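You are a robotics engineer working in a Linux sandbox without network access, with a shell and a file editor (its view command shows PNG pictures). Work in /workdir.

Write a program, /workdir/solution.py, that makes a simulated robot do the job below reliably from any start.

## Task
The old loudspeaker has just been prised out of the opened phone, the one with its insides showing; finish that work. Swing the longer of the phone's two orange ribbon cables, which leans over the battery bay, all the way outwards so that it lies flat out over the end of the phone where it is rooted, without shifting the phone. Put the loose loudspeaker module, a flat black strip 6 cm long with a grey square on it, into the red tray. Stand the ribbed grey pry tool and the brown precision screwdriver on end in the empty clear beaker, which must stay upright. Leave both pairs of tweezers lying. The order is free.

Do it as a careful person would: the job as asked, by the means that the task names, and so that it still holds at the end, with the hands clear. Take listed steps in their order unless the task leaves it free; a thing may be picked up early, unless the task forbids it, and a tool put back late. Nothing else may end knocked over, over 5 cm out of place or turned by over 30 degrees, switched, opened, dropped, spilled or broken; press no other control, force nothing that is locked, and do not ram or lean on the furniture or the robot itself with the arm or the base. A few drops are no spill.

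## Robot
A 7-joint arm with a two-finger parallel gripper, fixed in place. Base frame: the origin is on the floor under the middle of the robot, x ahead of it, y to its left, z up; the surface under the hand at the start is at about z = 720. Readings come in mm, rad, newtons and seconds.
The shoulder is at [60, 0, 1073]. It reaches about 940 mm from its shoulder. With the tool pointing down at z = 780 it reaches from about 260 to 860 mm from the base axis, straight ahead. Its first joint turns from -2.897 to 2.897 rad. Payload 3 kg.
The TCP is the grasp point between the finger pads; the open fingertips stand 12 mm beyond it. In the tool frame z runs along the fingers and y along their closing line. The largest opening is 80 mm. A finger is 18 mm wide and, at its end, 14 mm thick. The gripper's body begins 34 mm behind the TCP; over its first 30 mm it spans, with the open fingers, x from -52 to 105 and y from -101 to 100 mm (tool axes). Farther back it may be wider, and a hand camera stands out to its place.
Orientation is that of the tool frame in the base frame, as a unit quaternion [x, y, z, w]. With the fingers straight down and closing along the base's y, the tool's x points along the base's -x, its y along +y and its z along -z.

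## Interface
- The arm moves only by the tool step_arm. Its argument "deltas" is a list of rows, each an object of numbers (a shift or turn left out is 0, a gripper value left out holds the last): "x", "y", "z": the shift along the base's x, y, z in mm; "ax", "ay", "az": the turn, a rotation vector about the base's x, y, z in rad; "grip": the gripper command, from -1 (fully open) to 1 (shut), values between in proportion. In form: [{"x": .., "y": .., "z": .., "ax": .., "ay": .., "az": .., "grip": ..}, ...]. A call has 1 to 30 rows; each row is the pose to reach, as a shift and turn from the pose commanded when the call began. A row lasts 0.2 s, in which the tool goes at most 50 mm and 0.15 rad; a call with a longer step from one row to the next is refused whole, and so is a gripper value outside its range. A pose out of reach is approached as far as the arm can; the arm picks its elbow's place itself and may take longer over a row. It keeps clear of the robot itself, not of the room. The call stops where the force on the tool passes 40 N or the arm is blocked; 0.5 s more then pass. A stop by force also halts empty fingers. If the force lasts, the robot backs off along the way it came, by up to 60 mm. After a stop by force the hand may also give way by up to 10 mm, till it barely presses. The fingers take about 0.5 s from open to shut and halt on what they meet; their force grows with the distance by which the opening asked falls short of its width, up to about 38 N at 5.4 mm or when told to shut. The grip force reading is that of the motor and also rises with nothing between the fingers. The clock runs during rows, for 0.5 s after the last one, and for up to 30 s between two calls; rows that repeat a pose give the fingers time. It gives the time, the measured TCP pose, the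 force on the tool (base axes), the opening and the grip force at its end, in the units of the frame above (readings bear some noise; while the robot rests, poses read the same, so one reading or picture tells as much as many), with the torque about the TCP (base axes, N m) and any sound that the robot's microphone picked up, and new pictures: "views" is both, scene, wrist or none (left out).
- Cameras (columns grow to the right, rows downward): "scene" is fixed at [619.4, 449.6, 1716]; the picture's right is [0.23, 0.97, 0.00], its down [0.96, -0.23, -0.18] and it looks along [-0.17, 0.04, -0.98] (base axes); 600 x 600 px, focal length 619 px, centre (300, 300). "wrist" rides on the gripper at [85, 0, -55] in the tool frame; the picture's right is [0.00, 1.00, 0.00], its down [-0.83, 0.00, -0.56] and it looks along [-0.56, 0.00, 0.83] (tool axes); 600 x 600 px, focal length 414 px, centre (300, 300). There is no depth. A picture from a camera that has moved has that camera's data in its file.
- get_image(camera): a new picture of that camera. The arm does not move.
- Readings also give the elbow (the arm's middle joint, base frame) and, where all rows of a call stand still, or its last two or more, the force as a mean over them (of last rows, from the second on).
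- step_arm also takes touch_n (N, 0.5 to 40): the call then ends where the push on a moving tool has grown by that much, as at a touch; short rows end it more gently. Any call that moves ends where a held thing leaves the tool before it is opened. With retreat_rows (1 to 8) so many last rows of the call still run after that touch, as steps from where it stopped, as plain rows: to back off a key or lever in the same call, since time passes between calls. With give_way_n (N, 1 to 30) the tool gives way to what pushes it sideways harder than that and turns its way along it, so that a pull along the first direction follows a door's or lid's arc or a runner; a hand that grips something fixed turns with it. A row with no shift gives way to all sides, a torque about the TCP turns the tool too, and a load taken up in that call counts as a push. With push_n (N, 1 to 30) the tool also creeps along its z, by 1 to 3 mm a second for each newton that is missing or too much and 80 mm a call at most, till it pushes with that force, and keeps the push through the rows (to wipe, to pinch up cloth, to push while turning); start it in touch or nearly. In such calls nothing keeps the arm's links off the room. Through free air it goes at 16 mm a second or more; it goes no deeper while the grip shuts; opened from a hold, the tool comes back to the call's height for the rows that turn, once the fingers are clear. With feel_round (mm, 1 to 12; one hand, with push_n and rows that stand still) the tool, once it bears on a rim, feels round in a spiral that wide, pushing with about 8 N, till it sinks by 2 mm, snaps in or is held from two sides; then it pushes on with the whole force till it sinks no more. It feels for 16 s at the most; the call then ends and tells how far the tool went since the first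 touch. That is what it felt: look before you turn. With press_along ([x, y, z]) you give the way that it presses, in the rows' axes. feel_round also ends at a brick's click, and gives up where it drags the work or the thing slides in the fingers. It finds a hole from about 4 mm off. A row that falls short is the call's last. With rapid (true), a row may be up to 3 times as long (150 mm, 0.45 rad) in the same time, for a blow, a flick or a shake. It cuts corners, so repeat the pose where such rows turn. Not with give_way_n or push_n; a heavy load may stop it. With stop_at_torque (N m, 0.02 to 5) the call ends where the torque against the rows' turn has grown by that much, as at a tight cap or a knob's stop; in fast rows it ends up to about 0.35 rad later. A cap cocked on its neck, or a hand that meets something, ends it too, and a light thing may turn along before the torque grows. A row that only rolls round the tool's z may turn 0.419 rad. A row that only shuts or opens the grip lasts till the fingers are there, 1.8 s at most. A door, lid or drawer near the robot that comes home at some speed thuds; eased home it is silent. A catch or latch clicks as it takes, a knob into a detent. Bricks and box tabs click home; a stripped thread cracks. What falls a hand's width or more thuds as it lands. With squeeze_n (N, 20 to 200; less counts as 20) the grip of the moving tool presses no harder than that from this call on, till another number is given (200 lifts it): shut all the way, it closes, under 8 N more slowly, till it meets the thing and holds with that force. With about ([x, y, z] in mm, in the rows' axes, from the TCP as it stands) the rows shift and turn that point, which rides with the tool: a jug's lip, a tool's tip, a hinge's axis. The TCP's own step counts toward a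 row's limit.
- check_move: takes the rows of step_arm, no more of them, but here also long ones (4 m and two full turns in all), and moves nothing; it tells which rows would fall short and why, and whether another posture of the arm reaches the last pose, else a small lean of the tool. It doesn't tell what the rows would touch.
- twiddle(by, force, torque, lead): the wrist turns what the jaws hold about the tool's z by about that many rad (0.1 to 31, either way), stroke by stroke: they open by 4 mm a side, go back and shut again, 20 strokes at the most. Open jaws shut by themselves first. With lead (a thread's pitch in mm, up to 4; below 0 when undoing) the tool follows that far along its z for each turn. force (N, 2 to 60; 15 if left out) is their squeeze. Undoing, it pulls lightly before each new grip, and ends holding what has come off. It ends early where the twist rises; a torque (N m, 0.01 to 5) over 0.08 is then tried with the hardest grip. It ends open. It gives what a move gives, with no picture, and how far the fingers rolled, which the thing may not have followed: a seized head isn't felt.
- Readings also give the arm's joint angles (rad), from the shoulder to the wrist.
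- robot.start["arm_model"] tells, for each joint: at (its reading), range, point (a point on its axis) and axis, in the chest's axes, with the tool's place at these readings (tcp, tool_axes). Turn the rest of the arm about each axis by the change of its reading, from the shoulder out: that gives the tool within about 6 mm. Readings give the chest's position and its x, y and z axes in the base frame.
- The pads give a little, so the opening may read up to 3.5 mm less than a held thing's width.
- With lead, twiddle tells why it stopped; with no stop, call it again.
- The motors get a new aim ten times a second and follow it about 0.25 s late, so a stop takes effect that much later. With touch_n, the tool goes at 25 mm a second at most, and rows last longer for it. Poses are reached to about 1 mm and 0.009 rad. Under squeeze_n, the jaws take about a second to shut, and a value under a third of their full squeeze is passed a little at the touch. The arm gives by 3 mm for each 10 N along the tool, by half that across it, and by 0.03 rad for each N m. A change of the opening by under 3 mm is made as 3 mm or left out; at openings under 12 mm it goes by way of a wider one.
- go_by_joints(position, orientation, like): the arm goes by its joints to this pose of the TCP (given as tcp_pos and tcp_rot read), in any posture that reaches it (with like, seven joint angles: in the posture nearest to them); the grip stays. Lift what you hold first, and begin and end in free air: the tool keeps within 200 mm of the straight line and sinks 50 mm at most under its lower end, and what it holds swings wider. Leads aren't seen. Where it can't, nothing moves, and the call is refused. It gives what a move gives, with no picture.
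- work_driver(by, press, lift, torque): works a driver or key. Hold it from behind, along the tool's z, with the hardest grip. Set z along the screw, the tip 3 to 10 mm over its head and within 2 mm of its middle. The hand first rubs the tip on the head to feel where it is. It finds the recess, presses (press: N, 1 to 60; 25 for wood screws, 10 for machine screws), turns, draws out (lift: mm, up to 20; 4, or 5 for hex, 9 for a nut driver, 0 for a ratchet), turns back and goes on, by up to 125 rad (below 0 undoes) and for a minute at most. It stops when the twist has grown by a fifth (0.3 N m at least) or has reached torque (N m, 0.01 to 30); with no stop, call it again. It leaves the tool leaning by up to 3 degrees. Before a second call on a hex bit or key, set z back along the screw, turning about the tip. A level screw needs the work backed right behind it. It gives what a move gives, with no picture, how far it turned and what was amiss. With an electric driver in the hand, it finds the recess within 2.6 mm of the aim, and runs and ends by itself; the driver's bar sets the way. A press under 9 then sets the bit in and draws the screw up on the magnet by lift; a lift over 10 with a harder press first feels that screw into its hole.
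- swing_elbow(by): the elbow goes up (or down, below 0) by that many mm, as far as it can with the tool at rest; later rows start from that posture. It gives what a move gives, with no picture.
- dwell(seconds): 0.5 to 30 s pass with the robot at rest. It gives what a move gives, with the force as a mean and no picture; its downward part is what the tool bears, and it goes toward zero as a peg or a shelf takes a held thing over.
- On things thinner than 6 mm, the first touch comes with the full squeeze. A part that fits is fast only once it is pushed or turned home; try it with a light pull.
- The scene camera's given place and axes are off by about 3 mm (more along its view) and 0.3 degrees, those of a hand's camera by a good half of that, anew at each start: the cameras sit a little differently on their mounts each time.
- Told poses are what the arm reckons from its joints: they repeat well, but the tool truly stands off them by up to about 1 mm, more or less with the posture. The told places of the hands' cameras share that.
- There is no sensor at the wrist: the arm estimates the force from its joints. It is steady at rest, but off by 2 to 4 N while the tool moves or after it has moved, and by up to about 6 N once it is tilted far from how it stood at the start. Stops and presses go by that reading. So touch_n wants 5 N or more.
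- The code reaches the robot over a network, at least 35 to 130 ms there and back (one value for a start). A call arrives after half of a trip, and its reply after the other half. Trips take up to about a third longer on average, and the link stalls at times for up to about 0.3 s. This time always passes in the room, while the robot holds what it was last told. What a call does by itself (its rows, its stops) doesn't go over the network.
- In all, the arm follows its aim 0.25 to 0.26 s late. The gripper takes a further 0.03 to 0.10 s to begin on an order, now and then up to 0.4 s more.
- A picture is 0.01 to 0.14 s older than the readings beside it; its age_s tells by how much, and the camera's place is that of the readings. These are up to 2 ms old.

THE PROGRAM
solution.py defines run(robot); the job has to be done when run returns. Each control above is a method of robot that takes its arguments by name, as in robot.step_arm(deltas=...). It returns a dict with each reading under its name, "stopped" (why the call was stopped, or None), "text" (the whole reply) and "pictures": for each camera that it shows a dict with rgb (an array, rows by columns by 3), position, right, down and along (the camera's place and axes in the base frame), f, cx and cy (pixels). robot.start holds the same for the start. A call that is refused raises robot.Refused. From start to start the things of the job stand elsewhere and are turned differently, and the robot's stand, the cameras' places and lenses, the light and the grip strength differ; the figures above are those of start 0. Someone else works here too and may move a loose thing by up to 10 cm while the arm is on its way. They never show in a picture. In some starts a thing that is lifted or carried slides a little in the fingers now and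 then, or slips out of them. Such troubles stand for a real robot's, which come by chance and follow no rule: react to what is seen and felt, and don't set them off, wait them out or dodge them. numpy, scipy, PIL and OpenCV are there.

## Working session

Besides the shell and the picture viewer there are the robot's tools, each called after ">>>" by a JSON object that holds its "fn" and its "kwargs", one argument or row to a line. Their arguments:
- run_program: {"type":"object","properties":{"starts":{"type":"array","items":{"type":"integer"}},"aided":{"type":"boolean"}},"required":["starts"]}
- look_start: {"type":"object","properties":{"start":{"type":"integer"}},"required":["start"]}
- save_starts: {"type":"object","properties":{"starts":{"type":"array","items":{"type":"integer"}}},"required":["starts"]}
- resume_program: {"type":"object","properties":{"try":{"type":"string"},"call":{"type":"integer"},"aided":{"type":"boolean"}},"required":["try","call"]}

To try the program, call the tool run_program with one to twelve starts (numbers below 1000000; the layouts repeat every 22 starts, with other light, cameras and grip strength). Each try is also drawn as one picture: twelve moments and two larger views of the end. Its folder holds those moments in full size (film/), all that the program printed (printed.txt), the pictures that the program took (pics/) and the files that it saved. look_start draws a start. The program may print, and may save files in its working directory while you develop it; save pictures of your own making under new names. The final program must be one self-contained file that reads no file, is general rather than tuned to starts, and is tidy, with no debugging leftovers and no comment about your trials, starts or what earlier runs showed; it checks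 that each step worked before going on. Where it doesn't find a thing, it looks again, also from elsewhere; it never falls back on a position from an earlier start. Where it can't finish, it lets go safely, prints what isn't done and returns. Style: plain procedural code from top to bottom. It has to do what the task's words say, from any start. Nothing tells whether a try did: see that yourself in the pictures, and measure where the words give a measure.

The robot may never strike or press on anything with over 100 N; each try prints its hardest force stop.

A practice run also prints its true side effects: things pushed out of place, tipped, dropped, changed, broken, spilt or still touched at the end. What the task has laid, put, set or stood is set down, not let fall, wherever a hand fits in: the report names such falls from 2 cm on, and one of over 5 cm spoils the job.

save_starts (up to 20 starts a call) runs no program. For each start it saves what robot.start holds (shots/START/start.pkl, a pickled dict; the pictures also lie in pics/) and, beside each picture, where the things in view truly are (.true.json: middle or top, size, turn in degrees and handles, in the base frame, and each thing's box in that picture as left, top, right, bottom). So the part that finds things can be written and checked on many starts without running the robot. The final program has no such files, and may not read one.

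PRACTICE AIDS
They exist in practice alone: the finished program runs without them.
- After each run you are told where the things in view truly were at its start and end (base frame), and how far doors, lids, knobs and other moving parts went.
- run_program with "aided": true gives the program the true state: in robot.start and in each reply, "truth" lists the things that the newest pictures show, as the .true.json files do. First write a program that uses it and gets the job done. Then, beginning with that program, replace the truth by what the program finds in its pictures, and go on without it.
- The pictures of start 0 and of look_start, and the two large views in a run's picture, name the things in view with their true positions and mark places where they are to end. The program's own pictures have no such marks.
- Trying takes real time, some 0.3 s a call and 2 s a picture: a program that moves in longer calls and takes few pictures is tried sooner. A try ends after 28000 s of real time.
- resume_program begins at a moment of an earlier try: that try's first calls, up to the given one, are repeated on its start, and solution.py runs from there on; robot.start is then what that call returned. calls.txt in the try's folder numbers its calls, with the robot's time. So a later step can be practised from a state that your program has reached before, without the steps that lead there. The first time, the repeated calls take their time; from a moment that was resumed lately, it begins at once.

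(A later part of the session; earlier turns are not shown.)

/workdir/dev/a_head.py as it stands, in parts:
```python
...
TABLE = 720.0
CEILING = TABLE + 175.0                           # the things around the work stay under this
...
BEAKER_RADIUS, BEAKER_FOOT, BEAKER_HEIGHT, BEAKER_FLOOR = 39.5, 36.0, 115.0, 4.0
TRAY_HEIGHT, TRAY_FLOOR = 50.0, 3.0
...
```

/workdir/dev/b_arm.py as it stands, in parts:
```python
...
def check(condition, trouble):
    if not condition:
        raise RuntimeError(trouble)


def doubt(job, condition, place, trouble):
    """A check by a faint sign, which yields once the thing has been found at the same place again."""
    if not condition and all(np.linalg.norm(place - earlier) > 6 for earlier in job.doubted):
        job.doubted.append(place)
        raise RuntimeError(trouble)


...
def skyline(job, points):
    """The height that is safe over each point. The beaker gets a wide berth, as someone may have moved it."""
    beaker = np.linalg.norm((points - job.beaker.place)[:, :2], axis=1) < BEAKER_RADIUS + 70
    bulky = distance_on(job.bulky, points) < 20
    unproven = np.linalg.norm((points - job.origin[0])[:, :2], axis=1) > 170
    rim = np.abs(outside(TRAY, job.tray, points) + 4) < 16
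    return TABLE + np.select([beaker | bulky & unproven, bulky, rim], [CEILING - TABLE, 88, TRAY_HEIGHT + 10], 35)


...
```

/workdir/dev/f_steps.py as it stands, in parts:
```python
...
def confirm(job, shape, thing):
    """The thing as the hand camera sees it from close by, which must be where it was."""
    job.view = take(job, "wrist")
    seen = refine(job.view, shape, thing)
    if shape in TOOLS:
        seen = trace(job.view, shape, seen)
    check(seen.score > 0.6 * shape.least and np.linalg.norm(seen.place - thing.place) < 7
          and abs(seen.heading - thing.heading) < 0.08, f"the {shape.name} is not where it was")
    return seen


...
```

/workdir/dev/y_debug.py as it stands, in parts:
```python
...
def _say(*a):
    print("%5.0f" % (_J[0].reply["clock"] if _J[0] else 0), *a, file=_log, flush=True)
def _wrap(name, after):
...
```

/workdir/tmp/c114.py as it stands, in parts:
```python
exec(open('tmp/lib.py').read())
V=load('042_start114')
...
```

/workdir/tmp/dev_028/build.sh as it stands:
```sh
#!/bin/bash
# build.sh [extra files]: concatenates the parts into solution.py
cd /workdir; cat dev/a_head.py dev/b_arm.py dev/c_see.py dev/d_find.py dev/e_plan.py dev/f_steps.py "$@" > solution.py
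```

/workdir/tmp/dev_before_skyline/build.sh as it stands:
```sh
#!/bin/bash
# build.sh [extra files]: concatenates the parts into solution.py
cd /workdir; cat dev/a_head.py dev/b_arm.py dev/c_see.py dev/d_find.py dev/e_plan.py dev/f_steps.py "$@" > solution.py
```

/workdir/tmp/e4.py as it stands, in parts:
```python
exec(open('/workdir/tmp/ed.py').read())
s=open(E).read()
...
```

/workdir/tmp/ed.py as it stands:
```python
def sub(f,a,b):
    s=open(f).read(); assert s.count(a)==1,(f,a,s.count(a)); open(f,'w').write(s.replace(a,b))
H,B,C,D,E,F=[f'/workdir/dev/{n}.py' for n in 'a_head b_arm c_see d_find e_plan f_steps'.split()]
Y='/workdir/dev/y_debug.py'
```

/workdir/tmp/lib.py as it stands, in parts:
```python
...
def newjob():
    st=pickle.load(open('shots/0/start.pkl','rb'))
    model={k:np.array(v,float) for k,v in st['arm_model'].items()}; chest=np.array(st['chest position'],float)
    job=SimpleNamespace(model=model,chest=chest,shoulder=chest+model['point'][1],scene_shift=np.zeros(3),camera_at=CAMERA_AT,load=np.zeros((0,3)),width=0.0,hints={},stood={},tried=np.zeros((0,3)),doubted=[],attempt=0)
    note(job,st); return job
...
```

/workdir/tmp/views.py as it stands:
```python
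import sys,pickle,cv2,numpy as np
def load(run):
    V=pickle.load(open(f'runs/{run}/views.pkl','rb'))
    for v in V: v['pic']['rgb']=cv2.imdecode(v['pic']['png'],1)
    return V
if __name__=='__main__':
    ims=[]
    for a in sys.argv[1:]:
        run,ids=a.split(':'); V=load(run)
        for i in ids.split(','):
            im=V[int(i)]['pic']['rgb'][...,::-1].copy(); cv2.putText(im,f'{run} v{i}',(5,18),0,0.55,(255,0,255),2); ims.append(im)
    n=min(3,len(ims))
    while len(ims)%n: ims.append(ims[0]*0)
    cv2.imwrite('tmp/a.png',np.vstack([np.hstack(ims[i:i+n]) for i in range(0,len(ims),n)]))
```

View /workdir/tmp/a.png

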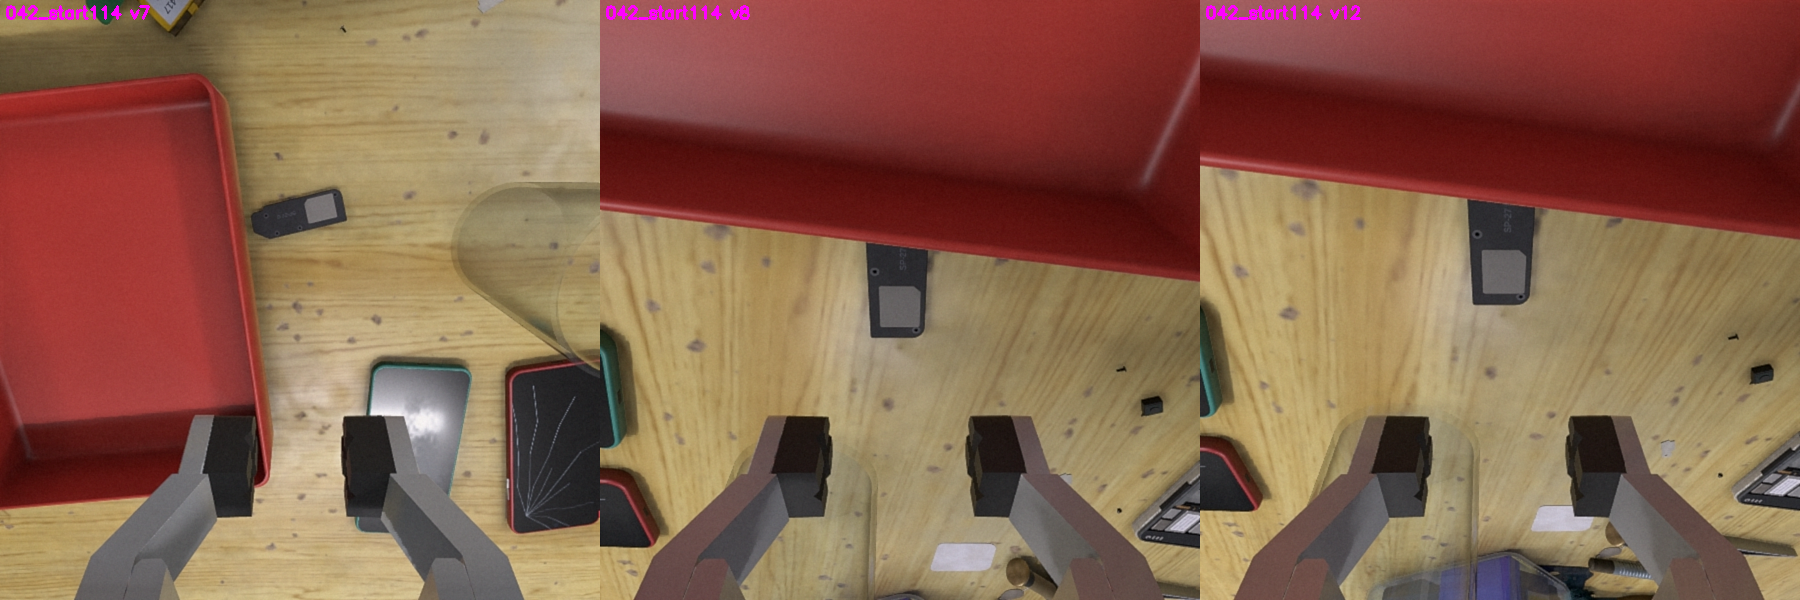

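```bash
cd /workdir && cat > tmp/e5.py <<'EOF'
exec(open('tmp/ed.py').read())
sub(B,'''    """A check by a faint sign, which yields once the thing has been found at the same place again."""
    if not condition and all(np.linalg.norm(place - earlier) > 6 for earlier in job.doubted):
        job.doubted.append(place)
        raise RuntimeError(trouble)
''','''    """A check by a sign that may be faint or hidden; it yields once the thing has been found there again."""
    earlier = job.doubted.setdefault(trouble, [])
    if not condition and all(np.linalg.norm(place - other) > 6 for other in earlier):
        earlier.append(place)
        raise RuntimeError(trouble)
''')
sub(F,'''    check(seen.score > 0.6 * shape.least and np.linalg.norm(seen.place - thing.place) < 7
          and abs(seen.heading - thing.heading) < 0.08, f"the {shape.name} is not where it was")
    return seen
''','''    shows = (seen.score > 0.6 * shape.least and np.linalg.norm(seen.place - thing.place) < 7
             and abs(seen.heading - thing.heading) < 0.08)
    doubt(job, shows, thing.place, f"the {shape.name} does not show where it was")
    return seen if shows else thing
''')
sub(F,'doubted=[]','doubted={}')
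sub('tmp/lib.py','doubted=[]','doubted={}')
EOF
python3 tmp/e5.py; cat dev/x_drop.py; cat dev/z_probe.py; grep -n "" runs/042_start114/calls.txt | sed -n 1,100p | cut -c1-110 | tail -60
```

```text
# ---- practice only: lets the held thing go at random moments
_follow = follow
_drop = SimpleNamespace(rng=None, left={}, rows=None, held=False)
def follow(job, poses, opening=None, **options):
    d = _drop
    if d.rng is None: d.rng = np.random.default_rng(int(job.robot.start["pictures"]["scene"]["rgb"].sum()) + DROP_SEED)
    if not job.width: d.held = False
    elif not d.held:
        d.held = True; key = round(np.ptp(job.load, axis=0).max() / 45) if False else len(job.load)
        d.left.setdefault(key, 2)
        d.rows = None
        if d.left[key] and d.rng.random() < 0.6:
            d.left[key] -= 1; d.rows = int(d.rng.integers(8, 32))
    if job.width and d.rows is not None:
        if d.rows < len(poses) and d.rows < 25 and not options:
            k = d.rows; d.rows = None; rows = []
            for i, (place, frame) in enumerate(poses[:k + 3]):
                rows.append(dict(zip(("x", "y", "z", "ax", "ay", "az"), map(float, [*(place - job.place), *turn_between(job.frame, frame)]))))
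                if i >= k: rows[-1]["grip"] = float(1 - (job.width + 8) / 40)
            note(job, job.robot.step_arm(deltas=rows))
            note(job, job.robot.step_arm(deltas=[{"grip": 1.0}] * 2))
            _say("  DROP at", job.place, job.opening)
            check(job.opening > job.width - 4, "it slipped out of the fingers")
            return _follow(job, poses[k + 3:], opening, **options)
        d.rows = max(0, d.rows - len(poses))
    return _follow(job, poses, opening, **options)
DROP_SEED = 0

def tr(job, shape):
    for cam in ("wrist", "scene"):
        take(job, cam); t = job.truth.get(_NAMES[shape.name])
        if t:
            h = np.radians(t["yaw"] + (90 if shape is SPEAKER else 180 if shape is DRIVER else 0))
            return SimpleNamespace(place=np.array([*t["centre"][:2], TABLE]) - (5 * level(h) if shape is DRIVER else 0), heading=h)
def accomplish(job, shape, step, verify):
    if shape is PHONE: return True
    job.attempt = 0; survey(job)
    thing = locate(job, shape); job.flat = chart_flat(job, shape, thing)
    grasp = cheapest(job, grasps(job, shape, thing)); thing = pick_up(job, shape, thing, grasp)
    to = SimpleNamespace(place=np.array([545., 330, 720]), heading=1.2)
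    options = [carried(grasp.poses[0], thing, SimpleNamespace(place=to.place, heading=h)) for h in (1.2, 1.2 + np.pi)]
    lay_down(job, *min(options, key=lambda p: np.linalg.norm(turn_between(job.frame, p[1]))))
    t = tr(job, shape); sign = 1
    for lean, skew, force in ((0.5, 1.57, 5), (0.5, 1.57, 8), (0.75, 1.57, 5), (0.75, 1.1, 5), (0.25, 1.57, 5), (0.5, 0.6, 5)):
        h = t.heading + skew
        if np.cos(h - 0.3) < 0: h += np.pi
        frame = hand_axes(h, lean)
        top = t.place + shape.middle * UP + shape.middle * (UP if shape is SPEAKER else -frame[:, 2] if skew > 1 else UP)
        place = top - 12 * frame[:, 2] if shape is not SPEAKER and skew > 1 else grasp_pose(top, frame, 0.0, 0.0)[0]
        travel(job, place + 30 * UP, frame, 0.0)
        over = lower(job, place, 4.0); z = job.place[2]
        a = level(t.heading) * np.sign(level(t.heading) @ level(1.2)) * sign; sign = -sign
        ok = move(job, job.place + 60 * a, pace=5.0, push_n=force, press_along=[0, 0, -1])
        f, dz = job.reply["ft_force"], job.place[2] - z
        move(job, job.place + 40 * UP); u = tr(job, shape)
        print(shape.name, lean, skew, force, "over %.1f dz %.1f" % (over, dz), f, job.reply["stopped"], "moved", own_coordinates(t, u.place)[:2], "turned %.2f" % ((u.heading - t.heading + 1.57) % np.pi - 1.57)); t = u
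    thing = locate(job, shape, t.place); job.hints[shape.name] = thing.place
    succeeds(job, step, shape)
    return True
def check_cable(job, shape): pass
check_speaker = check_tool = check_cable
41:41 122.2 s get_image
42:42 124.8 s step_arm
43:43 126.3 s step_arm
44:44 129.3 s step_arm
45:45 129.3 s get_image
46:46 140.5 s step_arm
47:47 140.6 s get_image
48:48 144.1 s step_arm
49:49 144.2 s get_image
50:50 146.7 s step_arm
51:51 148.3 s step_arm
52:52 152.4 s step_arm
53:53 152.5 s get_image
54:54 154.1 s step_arm
55:55 154.1 s get_image
56:56 154.2 s get_image
57:57 156.0 s step_arm
58:58 156.0 s get_image
59:59 163.2 s step_arm
60:60 163.3 s get_image
61:61 168.8 s step_arm
62:62 168.8 s get_image
63:63 173.8 s step_arm
64:64 173.8 s get_image
65:65 182.8 s step_arm
66:66 183.8 s step_arm
67:67 188.9 s step_arm
68:68 189.0 s get_image
69:69 189.8 s step_arm
70:70 192.6 s step_arm
71:71 195.1 s step_arm
72:72 196.4 s step_arm
73:73 198.0 s step_arm
74:74 200.3 s step_arm
75:75 201.0 s step_arm
76:76 202.1 s step_arm
77:77 203.7 s step_arm
78:78 204.5 s step_arm
79:79 210.4 s step_arm
80:80 210.5 s get_image
81:81 223.4 s step_arm
82:82 223.5 s get_image
83:83 228.1 s step_arm
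84:84 228.2 s get_image
85:85 233.8 s step_arm
86:86 239.2 s step_arm
87:87 239.2 s get_image
88:88 240.5 s step_arm
89:89 242.1 s step_arm
90:90 243.3 s step_arm
91:91 246.6 s step_arm
92:92 246.7 s get_image
93:93 258.5 s step_arm
94:94 258.5 s get_image
95:95 263.6 s step_arm
96:96 263.6 s get_image
97:97 266.5 s step_arm
98:98 271.9 s step_arm
99:99 271.9 s get_image
100:100 273.1 s step_arm
```

```bash
cd /workdir && dev/build.sh dev/y_debug.py dev/z_resume.py && python3 -c "import ast;ast.parse(open('solution.py').read())" && echo ok
```

```text
ok
```

>>> {"fn": "resume_program", "kwargs": {
  "try": "042_start114",
  "call": 80,
  "aided": true
}}

```text
start 114: the program ran to its end; ended at 329 s after 52 calls; force stops 0; side effects: speaker was dropped, not set down; old loudspeaker module was let fall 9 cm into its place; picture: runs/043_start114/film.png
truly, at the start (base frame, mm): wide orange flat cable middle [421.0, 400.0, 734.0], turned to 158.0 degrees (shut 0.0, open 180.0); old loudspeaker module middle [537.0, 450.0, 722.0], turned -90.0 degrees; red job tray middle [661.0, 235.0, 745.0], turned 95.0 degrees; ribbed pry tool middle [401.0, 635.0, 724.0], turned 171.0 degrees; clear water beaker middle [627.0, 497.0, 778.0], turned -66.0 degrees; precision screwdriver middle [438.0, 594.0, 726.0], turned -37.0 degrees; wide cable plug middle [424.0, 454.0, 764.0], turned to -11.0 degrees (shut -25.0, open 1.0); wide cable middle middle [423.0, 428.0, 747.0], turned to -7.1 degrees (shut -25.0, open 1.0); short brown flat cable middle [371.0, 406.0, 723.0], turned to -0.0 degrees (shut 0.0, open 100.0); opened phone middle [396.0, 433.0, 724.0], turned -92.0 degrees; front camera module middle [480.0, 406.0, 722.0], turned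 -57.0 degrees; old phone battery lead middle [480.0, 335.0, 723.0], turned to -0.1 degrees (shut -10.0, open 170.0); small steel bracket middle [492.0, 470.0, 720.0], turned -90.0 degrees; old phone battery middle [458.0, 284.0, 722.0], turned -136.0 degrees; fine tweezer leaf middle [385.0, 568.0, 724.0], turned to 8.2 degrees (shut 0.0, open 8.0); fine tweezers middle [393.0, 575.0, 724.0], turned 1.0 degrees
truly, at the end (base frame, mm): wide orange flat cable middle [426.0, 366.0, 727.0], turned to -0.0 degrees (shut 0.0, open 180.0); old loudspeaker module middle [660.0, 234.0, 726.0], turned -176.0 degrees; red job tray middle [661.0, 235.0, 745.0], turned 94.0 degrees; clear water beaker middle [627.0, 497.0, 778.0], turned -66.0 degrees; precision screwdriver middle [438.0, 594.0, 726.0], turned -37.0 degrees; small steel bracket middle [492.0, 470.0, 720.0], turned -90.0 degrees; white pry card middle [519.0, 563.0, 720.0], turned -90.0 degrees; front camera module middle [480.0, 406.0, 722.0], turned -57.0 degrees; blue flux box middle [561.0, 644.0, 750.0], turned -46.0 degrees; opened phone middle [396.0, 433.0, 724.0], turned -92.0 degrees; solder paste box middle [528.0, 664.0, 738.0], turned -115.0 degrees; old phone battery lead middle [480.0, 335.0, 723.0], turned to -0.1 degrees (shut -10.0, open 170.0); wide cable middle middle [435.0, 336.0, 726.0], turned to -3.7 degrees (shut -25.0, open 1.0); short brown flat cable middle [371.0, 406.0, 723.0], turned to -0.0 degrees (shut 0.0, open 100.0); wipes box middle [602.0, 705.0, 761.0], turned -47.0 degrees; clear parts tub middle [560.0, 698.0, 750.0], turned -46.0 degrees
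truly, parts that move: wide orange flat cable turns from 0 (shut) to 180 (open) degrees: 158 at the start, -0 to 158 on the way, -0 at the end; wide cable plug turns from -25 (shut) to 1 (open) degrees: -11 at the start, -11 to 1 on the way, 1 at the end; wide cable middle turns from -25 (shut) to 1 (open) degrees: -7.1 at the start, -7.1 to -3.7 on the way, -3.7 at the end; short brown flat cable turns from 0 (shut) to 100 (open) degrees: -0 at the start, -0 to -0 on the way, -0 at the end; old phone battery lead turns from -10 (shut) to 170 (open) degrees: -0.1 at the start, -0.1 to -0.1 on the way, -0.1 at the end; fine tweezer leaf turns from 0 (shut) to 8 (open) degrees: 8.2 at the start, 8.2 to 8.2 on the way, 8.2 at the end; old phone battery pull tab turns from -9 (shut) to 180 (open) degrees: -9 at the start, -9 to -9 on the way, -9 at the end; ports drawer slides from 0 (shut) to 105 (open) mm: 0 at the start, 0 to 0 on the way, 0 at the end
check_tool: the screwdriver does not stand in the beaker
check_tool: the pry tool does not stand in the beaker
All done.
```

```bash
cd /workdir && cut -c1-200 runs/043_start114/log.txt | head -70
```

```text
  215   search red tray v0 scene 0.97 [657.1 237.9] 185 err [-3.7  3.2]
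  215   search beaker v0 scene 0.81 [622.3 501.4] 0 err [ 4.7 -4.4]
  225   search beaker v1 wrist 0.85 [625.3 498.6] 0 err [ 1.7 -1.6]
  225   search opened phone v0 scene 0.80 [393.3 433.3] 268 
  225 survey done cpu 10
  232   search red tray v2 wrist 0.98 [660.3 236.6] 185 err [-0.5  1.7]
  232   search loudspeaker v0 scene 0.88 0.40 0.32 0.29 0.21 [659.6 260.8] 276 err [0.9 1.3]
  237   search loudspeaker v3 wrist 0.95 [660.1 260.4] 277 err [0.5 0.8]
  237   plan 0.0 [99.   6.5 43.7 42.5 42.7] z [   0    0 -100] roll 0.00 [660.1 260.4 735. ] {'opening': 35.0, 'final': 1.0}
  250   confirm loudspeaker v4 0.93 [-1.6  1.2] 0.001 err [ 2.1 -0.4]
  256   lower 1.8 touch [-1.4, 0.2, 1.7]
  257   grip 0.0 -> 19.7 43.2 [0.52, 0.84, -0.12, 1.73, 0.16, 0.58, -1.37]
  259   plan 0.5 [99.   8.8 21.4 17.5 99. ] z [   0    0 -100] roll -0.00 [660.3 236.6 737.2] {'opening': 33.0}
  259   route 35 38 38
  266   lower 0.2 touch [-2.8, 1.3, 1.9]
  268   grip 32.7 -> 32.8 0.0 [0.49, 0.82, -0.11, 1.78, 0.15, 0.55, -1.36]
  269 stow_speaker done cpu 16
  273     truth old loudspeaker module ([660.0, 234.0, 726.0], -176.0, 0, None) [724.0, 727.0]
  273   search red tray v5 wrist 0.98 [662.  236.2] 5 err [-1.1 -1.1]
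  273   search loudspeaker v5 wrist 0.94 [660.5 235.2] 274 err [ 1.2 -0.6]
  273 check_speaker done cpu 17
  278   search opened phone v6 wrist 0.78 [396.4 434.5] 269 
  278   cable -2.5 v6 -0.0
  278 check_cable done cpu 19
  282   search red tray v7 wrist 0.97 [661.8 236.3] 5 err [-0.9 -1.2]
  282   search loudspeaker v7 wrist 0.93 [659.5 235.5] 275 err [1.5 0.3]
  282 check_speaker done cpu 20
  286   search beaker v8 wrist 0.93 [627.1 498.9] 0 err [-0.1 -1.9]
  286   standing screwdriver v8 0.17 [-29.8 -14.7] [-7.5 25.9]
  289   standing screwdriver v9 0.26 [15. 30.] [14.3 29.7]
  294   standing screwdriver v10 0.20 [ 29.9 -15.1] [ 21.5 -25.3]
  300   standing screwdriver v11 0.31 [-15.  30.] [-9.8 31.5]
  300   ! check_tool the screwdriver does not stand in the beaker
  304   search beaker v12 wrist 0.59 [626.8 496.5] 0 err [0.2 0.5]
  304   standing pry tool v12 0.15 [30.1 14.6] [ 34.1 -13.5]
  315   standing pry tool v13 0.10 [-14.8  25.1] [ 2.2 36.8]
  320   standing pry tool v14 0.12 [-24.9  20.1] [-15.3  31. ]
  327   standing pry tool v15 0.22 [ 14.7 -29.9] [ -8.4 -24. ]
  327   ! check_tool the pry tool does not stand in the beaker
```

```bash
cd /workdir && cat > tmp/e6.py <<'EOF'
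exec(open('tmp/ed.py').read())
sub(B,'''    return TABLE + np.select([beaker | bulky & unproven, bulky, rim], [CEILING - TABLE, 88, TRAY_HEIGHT + 10], 35)
''','''    return TABLE + np.select([beaker & bool(job.stood) | bulky & unproven, beaker, bulky, rim],
                             [CEILING - TABLE, BEAKER_HEIGHT + 20, 88, TRAY_HEIGHT + 10], 35)
''')
EOF
python3 tmp/e6.py; cat > dev/z_drag.py <<'EOF'


# ---- practice only: the first grasp of each thing finds no room
_grasps = grasps; _seen = set()
def grasps(job, shape, thing):
    options = _grasps(job, shape, thing)
    if shape.name not in _seen:
        _seen.add(shape.name)
        for o in options: o.cost += 99
    return options
_wrap("drag", lambda r, job, shape, thing: _say("  drag", shape.name, thing.place, "->", r))
EOF
dev/build.sh dev/y_debug.py dev/z_drag.py
```

```text
(no output)
```

>>> {"fn": "run_program", "kwargs": {
  "starts": [5,4,13],
  "aided": true
}}

```text
start 5: the program ran to its end; ended at 484 s after 171 calls; force stops 0; side effects: none; picture: runs/044_start5/film.png
truly, at the start (base frame, mm): wide orange flat cable middle [371.0, 450.0, 734.0], turned to 158.0 degrees (shut 0.0, open 180.0); old loudspeaker module middle [487.0, 500.0, 722.0], turned -90.0 degrees; red job tray middle [585.0, 330.0, 745.0], turned -90.0 degrees; ribbed pry tool middle [351.0, 685.0, 724.0], turned 171.0 degrees; clear water beaker middle [516.0, 551.0, 778.0], turned -178.0 degrees; precision screwdriver middle [388.0, 644.0, 726.0], turned -37.0 degrees; wide cable plug middle [374.0, 504.0, 764.0], turned to -11.0 degrees (shut -25.0, open 1.0); wide cable middle middle [373.0, 478.0, 747.0], turned to -7.1 degrees (shut -25.0, open 1.0); short brown flat cable middle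 [321.0, 456.0, 723.0], turned to -0.0 degrees (shut 0.0, open 100.0); opened phone middle [346.0, 483.0, 724.0], turned -92.0 degrees; old phone battery middle [408.0, 334.0, 722.0], turned -136.0 degrees; old phone battery lead middle [430.0, 385.0, 723.0], turned to -0.1 degrees (shut -10.0, open 170.0)
truly, at the end (base frame, mm): wide orange flat cable middle [376.0, 416.0, 727.0], turned to -0.0 degrees (shut 0.0, open 180.0); old loudspeaker module middle [587.0, 332.0, 726.0], turned 0.0 degrees; red job tray middle [585.0, 330.0, 745.0], turned -90.0 degrees; ribbed pry tool middle [512.0, 558.0, 794.0], turned -86.0 degrees; clear water beaker middle [516.0, 551.0, 778.0], turned -178.0 degrees; precision screwdriver middle [519.0, 564.0, 777.0], turned 77.0 degrees; swivel cap middle [523.0, 579.0, 833.0], turned to 4.6 degrees (shut 0.0, open 360.0); small steel bracket middle [442.0, 520.0, 720.0], turned -90.0 degrees; white pry card middle [475.0, 614.0, 720.0], turned -84.0 degrees; front camera module middle [430.0, 456.0, 722.0], turned -57.0 degrees; blue flux box middle [511.0, 694.0, 750.0], turned -46.0 degrees; opened phone middle [346.0, 483.0, 724.0], turned -92.0 degrees; sim eject pin middle [417.0, 656.0, 720.0], turned -90.0 degrees; old phone battery lead middle [430.0, 385.0, 723.0], turned to -0.1 degrees (shut -10.0, open 170.0); fine tweezer leaf middle [335.0, 618.0, 724.0], turned to 8.2 degrees (shut 0.0, open 8.0); solder paste box middle [478.0, 714.0, 738.0], turned -115.0 degrees
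truly, parts that move: wide orange flat cable turns from 0 (shut) to 180 (open) degrees: 158 at the start, -0 to 158 on the way, -0 at the end; wide cable plug turns from -25 (shut) to 1 (open) degrees: -11 at the start, -25 to -6 on the way, -6 at the end; wide cable middle turns from -25 (shut) to 1 (open) degrees: -7.1 at the start, -25 to -0.2 on the way, -0.2 at the end; short brown flat cable turns from 0 (shut) to 100 (open) degrees: -0 at the start, -0 to -0 on the way, -0 at the end; old phone battery lead turns from -10 (shut) to 170 (open) degrees: -0.1 at the start, -0.1 to -0.1 on the way, -0.1 at the end; old phone battery pull tab turns from -9 (shut) to 180 (open) degrees: -9 at the start, -9 to -9 on the way, -9 at the end; ports drawer slides from 0 (shut) to 105 (open) mm: 0 at the start, 0 to 0 on the way, 0 at the end; swivel cap turns from 0 (shut) to 360 (open) degrees: 0 at the start, -0.4 to 8.4 on the way, 4.6 at the end
All done.

start 4: the program ran to its end; ended at 472 s after 178 calls; force stops 0; side effects: none; picture: runs/044_start4/film.png
truly, at the start (base frame, mm): wide orange flat cable middle [421.0, 400.0, 734.0], turned to 158.0 degrees (shut 0.0, open 180.0); old loudspeaker module middle [537.0, 450.0, 722.0], turned -90.0 degrees; red job tray middle [661.0, 235.0, 745.0], turned 94.0 degrees; ribbed pry tool middle [401.0, 635.0, 724.0], turned 171.0 degrees; clear water beaker middle [627.0, 497.0, 778.0], turned -66.0 degrees; precision screwdriver middle [439.0, 594.0, 726.0], turned -37.0 degrees; wide cable plug middle [424.0, 453.0, 764.0], turned to -11.0 degrees (shut -25.0, open 1.0); wide cable middle middle [423.0, 428.0, 747.0], turned to -7.1 degrees (shut -25.0, open 1.0); short brown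 flat cable middle [371.0, 406.0, 723.0], turned to -0.0 degrees (shut 0.0, open 100.0); opened phone middle [396.0, 433.0, 724.0], turned -92.0 degrees; fine tweezer leaf middle [385.0, 568.0, 724.0], turned to 8.2 degrees (shut 0.0, open 8.0); fine tweezers middle [393.0, 575.0, 724.0], turned 1.0 degrees; perforated tweezer leaf middle [391.0, 607.0, 726.0], turned to 1.7 degrees (shut 0.0, open 2.0); perforated tweezers middle [383.0, 612.0, 723.0], turned 147.0 degrees; swivel cap middle [485.0, 558.0, 728.0], turned to 0.0 degrees (shut 0.0, open 360.0); front camera module middle [480.0, 406.0, 722.0], turned -57.0 degrees
truly, at the end (base frame, mm): old loudspeaker module middle [661.0, 236.0, 726.0], turned -26.0 degrees; red job tray middle [661.0, 235.0, 745.0], turned 94.0 degrees; ribbed pry tool middle [631.0, 503.0, 794.0], turned -108.0 degrees; clear water beaker middle [627.0, 497.0, 778.0], turned -66.0 degrees; precision screwdriver middle [626.0, 511.0, 777.0], turned 96.0 degrees; swivel cap middle [625.0, 525.0, 834.0], turned to -9.3 degrees (shut 0.0, open 360.0); small steel bracket middle [492.0, 470.0, 720.0], turned -90.0 degrees; white pry card middle [523.0, 564.0, 720.0], turned -86.0 degrees; blue flux box middle [561.0, 644.0, 750.0], turned -46.0 degrees; solder paste box middle [529.0, 663.0, 738.0], turned -115.0 degrees; sim eject pin middle [467.0, 606.0, 720.0], turned -90.0 degrees; old phone battery lead middle [480.0, 335.0, 723.0], turned to -0.1 degrees (shut -10.0, open 170.0); wipes box middle [602.0, 705.0, 761.0], turned -47.0 degrees; opened phone middle [396.0, 434.0, 724.0], turned -92.0 degrees; clear parts tub middle [560.0, 698.0, 750.0], turned -46.0 degrees; teal phone middle [785.0, 440.0, 724.0], turned -94.0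 degrees
truly, parts that move: wide orange flat cable turns from 0 (shut) to 180 (open) degrees: 158 at the start, 0.5 to 158 on the way, 0.5 at the end; wide cable plug turns from -25 (shut) to 1 (open) degrees: -11 at the start, -25 to -4.9 on the way, -4.9 at the end; wide cable middle turns from -25 (shut) to 1 (open) degrees: -7.1 at the start, -25 to -1.6 on the way, -1.6 at the end; short brown flat cable turns from 0 (shut) to 100 (open) degrees: -0 at the start, -0 to -0 on the way, -0 at the end; fine tweezer leaf turns from 0 (shut) to 8 (open) degrees: 8.2 at the start, 8.2 to 8.2 on the way, 8.2 at the end; perforated tweezer leaf turns from 0 (shut) to 2 (open) degrees: 1.7 at the start, 1.7 to 1.7 on the way, 1.7 at the end; swivel cap turns from 0 (shut) to 360 (open) degrees: 0 at the start, -9.3 to 0.2 on the way, -9.3 at the end; old phone battery pull tab turns from -9 (shut) to 180 (open) degrees: -9 at the start, -9 to -9 on the way, -9 at the end
All done.

start 13: the program ran to its end; ended at 442 s after 157 calls; force stops 0; side effects: none; picture: runs/044_start13/film.png
truly, at the start (base frame, mm): wide orange flat cable middle [421.0, 350.0, 734.0], turned to 158.0 degrees (shut 0.0, open 180.0); old loudspeaker module middle [537.0, 400.0, 722.0], turned -90.0 degrees; red job tray middle [675.0, 212.0, 745.0], turned 84.0 degrees; ribbed pry tool middle [401.0, 585.0, 724.0], turned 171.0 degrees; clear water beaker middle [625.0, 388.0, 778.0], turned 170.0 degrees; precision screwdriver middle [439.0, 544.0, 726.0], turned -37.0 degrees; wide cable plug middle [424.0, 403.0, 764.0], turned to -11.0 degrees (shut -25.0, open 1.0); wide cable middle middle [423.0, 378.0, 747.0], turned to -7.1 degrees (shut -25.0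, open 1.0); old phone battery middle [458.0, 234.0, 722.0], turned -136.0 degrees; short brown flat cable middle [371.0, 356.0, 723.0], turned to -0.0 degrees (shut 0.0, open 100.0)
truly, at the end (base frame, mm): old loudspeaker module middle [675.0, 214.0, 726.0], turned -6.0 degrees; red job tray middle [675.0, 212.0, 745.0], turned 84.0 degrees; ribbed pry tool middle [645.0, 450.0, 799.0], turned -165.0 degrees; clear water beaker middle [632.0, 439.0, 778.0], turned 170.0 degrees; precision screwdriver middle [644.0, 437.0, 776.0], turned -15.0 degrees; swivel cap middle [660.0, 433.0, 833.0], turned to -10.6 degrees (shut 0.0, open 360.0); small steel bracket middle [492.0, 420.0, 720.0], turned -90.0 degrees; white pry card middle [524.0, 514.0, 720.0], turned -85.0 degrees; blue flux box middle [561.0, 594.0, 750.0], turned -46.0 degrees; solder paste box middle [529.0, 613.0, 738.0], turned -115.0 degrees; sim eject pin middle [467.0, 556.0, 720.0], turned -90.0 degrees; old phone battery lead middle [480.0, 285.0, 723.0], turned to -0.1 degrees (shut -10.0, open 170.0); teal phone middle [785.0, 390.0, 724.0], turned -94.0 degrees; wipes box middle [602.0, 655.0, 761.0], turned -47.0 degrees; opened phone middle [396.0, 384.0, 724.0], turned -92.0 degrees; red phone middle [785.0, 500.0, 724.0], turned -82.0 degrees
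truly, parts that move: wide orange flat cable turns from 0 (shut) to 180 (open) degrees: 158 at the start, 0.9 to 158 on the way, 0.9 at the end; wide cable plug turns from -25 (shut) to 1 (open) degrees: -11 at the start, -25 to 1 on the way, 1 at the end; wide cable middle turns from -25 (shut) to 1 (open) degrees: -7.1 at the start, -25 to -5.2 on the way, -5.2 at the end; short brown flat cable turns from 0 (shut) to 100 (open) degrees: -0 at the start, -0 to -0 on the way, -0 at the end; old phone battery pull tab turns from -9 (shut) to 180 (open) degrees: -9 at the start, -9 to -9 on the way, -9 at the end; old phone battery lead turns from -10 (shut) to 170 (open) degrees: -0.1 at the start, -0.1 to -0.1 on the way, -0.1 at the end; ports drawer slides from 0 (shut) to 105 (open) mm: 0 at the start, 0 to 0 on the way, 0 at the end; swivel cap turns from 0 (shut) to 360 (open) degrees: 0 at the start, -10.6 to 0.6 on the way, -10.6 at the end
stow_speaker: the hand did not get to its place
check_speaker: the loudspeaker has not been set down
All done.
```

```bash
cd /workdir && for s in 5 4 13; do echo == $s; grep -E "drag|truth|!|STOP|confirm|doubt|route|go_by" runs/044_start$s/log.txt | cut -c1-170; done
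```

```text
== 5
   34   confirm opened phone v3 0.72 [-1.2 -0.6] -0.008 
   55     truth wide orange flat cable ([376.0, 416.0, 727.0], None, None, -0.0) None
   81   ! cheapest there is no room for the hand
  109   confirm loudspeaker v8 0.86 [-0.8 -0.3] 0.001 err [ 0.8 -0.4]
  119   drag loudspeaker [487.  500.8 720. ] -> [457.  500.7 720. ]
  123     truth old loudspeaker module ([478.0, 500.0, 722.0], -90.0, 0, None) [720.0, 723.0]
  136   confirm loudspeaker v10 0.57 [ 0.6 -0.9] -0.003 err [ 0.7 -0. ]
  146   route 137 137 137 136 136 136 135 135 135 87 76 72 62 62 37 38 114 117
  162   STOP stopped in row 11: the arm was blocked (hand on something outside); the commanded pose is now the measured one [586.9 311.1 740.8] 19.9 [-0.6, 0.2, 0.7] [-0.
  170     truth old loudspeaker module ([587.0, 332.0, 726.0], 0.0, 0, None) [724.0, 727.0]
  194   ! cheapest there is no room for the hand
  208   confirm screwdriver v14 0.24 [-1.7  0.5] 0.005 err [ 0.3 -0.7]
  217   drag screwdriver [390.8 641.7 720. ] -> [418.8 620.6 720. ]
  222     truth precision screwdriver ([416.0, 624.0, 726.0], -37.0, 1, None) [719.0, 734.0]
  232   confirm screwdriver v16 0.32 [-0.8  0.2] 0.000 err [0.4 0.1]
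  242   route 135 134 133 132 131 130 129 129 128 128 128 128 70 60 62 63 64 66 68 69 71 72 73 61 36
  264     truth precision screwdriver ([270.0, 525.0, 726.0], 84.0, 1, None) [719.0, 734.0]
  274   confirm screwdriver v19 0.59 [-0.5 -0.4] -0.001 err [ 0.3 -0. ]
  284   route 49 47 37 37 36 36 36 36 42 51 69 85 98 101 104 103 100 91 128 132 135 138 139 138 138 139
  297     truth precision screwdriver ([516.0, 557.0, 836.0], 91.0, 82, None) [781.0, 891.0]
  310     truth precision screwdriver ([516.0, 564.0, 777.0], 89.0, 75, None) [722.0, 831.0]
  334   ! cheapest there is no room for the hand
  351   confirm pry tool v25 0.44 [-1. -1.] -0.006 err [-0.3  0.9]
  360   drag pry tool [349.7 685.1 720. ] -> [315.1 690.3 720. ]
  364     truth ribbed pry tool ([317.0, 691.0, 724.0], 171.0, 0, None) [720.0, 729.0]
  382   confirm pry tool v27 0.81 [ 2.5 -0.8] -0.003 err [-2.5  0.6]
  392   route 109 108 106 103 99 37 35 35 35 37 37 39 39 39 39 39
  410     truth ribbed pry tool ([270.0, 480.0, 724.0], 96.0, 0, None) [720.0, 729.0]
  428   confirm pry tool v30 0.74 [-1.5 -0.3] -0.000 err [ 0.3 -0.2]
  438   route 35 39 39 39 40 113 118 123 122 123 122 150 163 173 179 185 202 232 232 232 225 217 210 203 197 189 179 169 159 148 137 127 143 170 178 177 177 176 176 176 1
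  455     truth ribbed pry tool ([508.0, 538.0, 847.0], -18.0, 85, None) [767.0, 927.0]
  467     truth precision screwdriver ([519.0, 564.0, 777.0], 77.0, 75, None) [722.0, 831.0]
  467     truth ribbed pry tool ([512.0, 558.0, 794.0], -86.0, 91, None) [722.0, 865.0]
== 4
   33   confirm opened phone v3 0.75 [-0.  -0.5] 0.002 
   55     truth wide orange flat cable ([426.0, 366.0, 727.0], None, None, 0.5) None
   82   ! cheapest there is no room for the hand
   95   confirm loudspeaker v8 0.69 [-0.6  0.2] -0.021 err [0.9 0. ]
  107   drag loudspeaker [536.7 449.8 720. ] -> [491.7 449.9 720. ]
  113     truth old loudspeaker module ([503.0, 451.0, 722.0], -92.0, 0, None) [720.0, 723.0]
  122   confirm loudspeaker v10 0.73 [-1.1 -0.4] 0.004 err [ 0.7 -0.4]
  131   route 135 136 136 135 135 135 135 135 111 89 89 89 61 61 61 36 36
  150     truth old loudspeaker module ([661.0, 236.0, 726.0], -26.0, 0, None) [724.0, 727.0]
  169   ! cheapest there is no room for the hand
  182   confirm screwdriver v14 0.22 [-0.9  0.5] 0.008 err [-1.  -1.4]
  194   drag screwdriver [441.  591.4 720. ] -> [512.7 537.  720. ]
  199     truth precision screwdriver ([509.0, 541.0, 726.0], -37.0, 1, None) [719.0, 734.0]
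  211   confirm screwdriver v16 0.45 [-1.8  0.5] 0.012 err [ 0.6 -0.5]
  221   route 138 138 137 137 135 134 63 62 61 35 35 35 35 36 36 36 36 36 36 36 36 36 36 36 36 36 36 36 36 36 36
  246   go_by_joints [ 0.4  0.3  0.7  2.1 -0.6  1.  -0.8] [ 1.1  0.3 -0.   2.1 -0.3  0.9 -0.9] [326.4 482.5 944. ] [326.4 482.9 944.1]
  249     truth precision screwdriver ([319.0, 486.0, 726.0], 84.0, 2, None) [719.0, 734.0]
  260   confirm screwdriver v19 0.52 [-0.1 -0.3] -0.001 err [-0.6  1.1]
  271   route 87 80 67 75 84 84 99 98 113 113 115 107 101 96 84 54 128 135 142 141 141 141 141
  283     truth precision screwdriver ([628.0, 504.0, 834.0], 92.0, 82, None) [779.0, 889.0]
  295     truth precision screwdriver ([628.0, 511.0, 777.0], 87.0, 76, None) [722.0, 831.0]
  316   ! cheapest there is no room for the hand
  331   confirm pry tool v25 0.45 [ 0.  -0.3] -0.007 err [-0.4  1. ]
  340   drag pry tool [400.7 635.7 720. ] -> [366.1 641.1 720. ]
  344     truth ribbed pry tool ([372.0, 640.0, 724.0], 172.0, 0, None) [720.0, 729.0]
  362   confirm pry tool v27 0.82 [1.  0.7] 0.001 err [-1.8 -0.2]
  373   route 37 37 36 36 35 35 35 35 35 36 36 37 37 37 37
  391     truth ribbed pry tool ([311.0, 534.0, 724.0], 96.0, 0, None) [720.0, 729.0]
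  408   confirm pry tool v30 0.74 [-0.7 -0.4] 0.003 err [-0.6 -0.3]
  420   route 36 36 36 36 36 36 36 36 71 86 84 83 77 73 68 63 61 92 96 104 115 126 140 154 173 175 178 178 178 178 179 179 179 179 179
  436     truth ribbed pry tool ([633.0, 481.0, 847.0], -167.0, 85, None) [767.0, 927.0]
  449     truth ribbed pry tool ([631.0, 503.0, 794.0], -108.0, 76, None) [721.0, 866.0]
== 13
   32   confirm opened phone v3 0.76 [-1.6  0.2] -0.005 
   55     truth wide orange flat cable ([426.0, 316.0, 727.0], None, None, 0.9) None
   81   ! cheapest there is no room for the hand
   93   ! drag the hand did not get to its place
   93   ! stow_speaker the hand did not get to its place
   96   ! check_speaker the loudspeaker has not been set down
  101     truth clear water beaker ([632.0, 438.0, 778.0], 170.0, 0, None) [720.0, 835.0]
  138   confirm loudspeaker v12 0.63 [ 0.3 -1.6] 0.004 err [0.1 0.2]
  147   route 135 135 135 135 135 135 135 135 135 135 135 135 135 135 86 85 60 61 61 36 36 36 36
  168     truth old loudspeaker module ([675.0, 214.0, 726.0], -6.0, 0, None) [724.0, 727.0]
  190   ! cheapest there is no room for the hand
  204   confirm screwdriver v16 0.23 [-1.8  0.7] 0.009 err [-1.  -1.1]
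  215   drag screwdriver [440.6 542.4 720. ] -> [488.4 506.1 720. ]
  220     truth precision screwdriver ([485.0, 509.0, 726.0], -37.0, 1, None) [719.0, 734.0]
  236   confirm screwdriver v18 0.52 [1.9 0.2] 0.003 err [-2.6 -0.1]
  246   route 135 132 64 59 35 35 35 36 36 37 37 38 38
  264     truth precision screwdriver ([307.0, 510.0, 726.0], -82.0, 1, None) [719.0, 734.0]
  281   confirm screwdriver v21 0.62 [-1.8 -0.1] -0.001 err [-0.3  0.1]
  291   route 36 36 36 36 36 36 36 36 36 37 41 41 41 42 42 69 74 79 89 99 109 126 132 135 138 138 138 138 138 138 139 138 139
  305     truth precision screwdriver ([637.0, 441.0, 834.0], 18.0, 82, None) [779.0, 889.0]
  318     truth precision screwdriver ([645.0, 443.0, 777.0], 9.0, 76, None) [722.0, 831.0]
  340   ! cheapest there is no room for the hand
  355   confirm pry tool v27 0.45 [-0.4 -1.4] -0.001 err [0.4 1.1]
  366   drag pry tool [401.  584.7 720. ] -> [341.7 593.8 720. ]
  371     truth ribbed pry tool ([344.0, 592.0, 724.0], 171.0, 0, None) [720.0, 729.0]
  380   confirm pry tool v29 0.77 [0.1 0.3] 0.001 err [0.2 0.1]
  391   route 59 65 72 98 105 110 127 130 133 139 148 156 156 160 163 163 162 160 158 153 148 142 136 129 122 122 139 175 176 175 175 175 175 175 175
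  408     truth ribbed pry tool ([621.0, 448.0, 854.0], -119.0, 85, None) [774.0, 934.0]
  425     truth precision screwdriver ([644.0, 437.0, 776.0], -15.0, 77, None) [722.0, 831.0]
  425     truth ribbed pry tool ([645.0, 450.0, 799.0], -165.0, 76, None) [722.0, 875.0]
```

```bash
cd /workdir && sed -n 12,34p runs/044_start13/log.txt | cut -c1-230; echo; grep -B6 -A4 STOP runs/044_start5/log.txt | cut -c1-260; python3 tmp/views.py 044_start13:5,7,8
```

```text
   55   cable -2.5 v4 0.9
   55 check_cable done cpu 15
   62   search red tray v5 scene 0.98 [673.  212.2] 354 err [ 2. -0.]
   62   search beaker v5 scene 0.94 [624.9 388.2] 0 err [ 0.1 -0.2]
   62   search opened phone v5 scene 0.83 [395.4 385.2] 268 
   62 survey done cpu 24
   75   search red tray v6 wrist 0.99 [676.  212.8] 174 err [0.9 0.9]
   75   search loudspeaker v5 scene 0.91 0.44 0.39 0.37 0.33 [536.2 401.7] 0 err [ 0.8 -1.7]
   81   search loudspeaker v7 wrist 0.93 [536.3 401.1] 0 err [ 0.7 -1.1]
   81   ! cheapest there is no room for the hand
   81   plan 2.3 [10.5 56.5 31.5  2.5  1. ] z [ 24 -42 -88] roll 0.00 [537.2 399.7 737.8] {'opening': 0.0}
   93   ! drag the hand did not get to its place
   93   ! stow_speaker the hand did not get to its place
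   94   grip 22.0 -> 22.0 0.0 [0.51, 0.72, 0.34, 1.76, -0.84, 1.03, -0.74]
   96 free_hand done cpu 32
   96   ! check_speaker the loudspeaker has not been set down
  101     truth clear water beaker ([632.0, 438.0, 778.0], 170.0, 0, None) [720.0, 835.0]
  101   search red tray v8 scene 0.98 [673.3 212.2] 354 err [ 1.7 -0.1]
  101   search beaker v8 scene 0.95 [631.6 438.5] 0 err [ 0.4 -0.5]
  111   search beaker v9 wrist 0.89 [632.3 439.5] 0 err [-0.3 -1.5]
  111   search opened phone v8 scene 0.82 [396.1 386.2] 268 
  111 survey done cpu 40
  117   search red tray v10 wrist 0.99 [675.7 213. ] 174 err [0.6 1.1]

  123   plan 1.4 [ 3.7  4.2 63.2 63.2  3.1] z [ 34   0 -94] roll -0.00 [454.9 500.8 734.3] {'opening': 35.0, 'final': 1.0}
  136   confirm loudspeaker v10 0.57 [ 0.6 -0.9] -0.003 err [ 0.7 -0. ]
  143   lower 0.3 touch [-0.2, 0.5, 0.6]
  144   grip 0.0 -> 19.9 32.1 [1.07, 0.8, -0.18, 1.91, -0.6, 0.28, 1.52]
  146   plan 1.9 [99.   8.6 17.5 17.5 99. ] z [  0  34 -94] roll 0.00 [584.8 309.2 737.7] {'opening': 33.0}
  146   route 137 137 137 136 136 136 135 135 135 87 76 72 62 62 37 38 114 117
  162   STOP stopped in row 11: the arm was blocked (hand on something outside); the commanded pose is now the measured one [586.9 311.1 740.8] 19.9 [-0.6, 0.2, 0.7] [-0.11, 0.86, 0.56, 2.02, -0.28, 0.25, -1.05]
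  162   lower 3.1 touch [-0.6, 0.2, 0.7]
  164   grip 32.9 -> 32.8 0.1 [-0.11, 0.86, 0.56, 2.02, -0.28, 0.25, -1.05]
  165 stow_speaker done cpu 53
  170     truth old loudspeaker module ([587.0, 332.0, 726.0], 0.0, 0, None) [724.0, 727.0]
```

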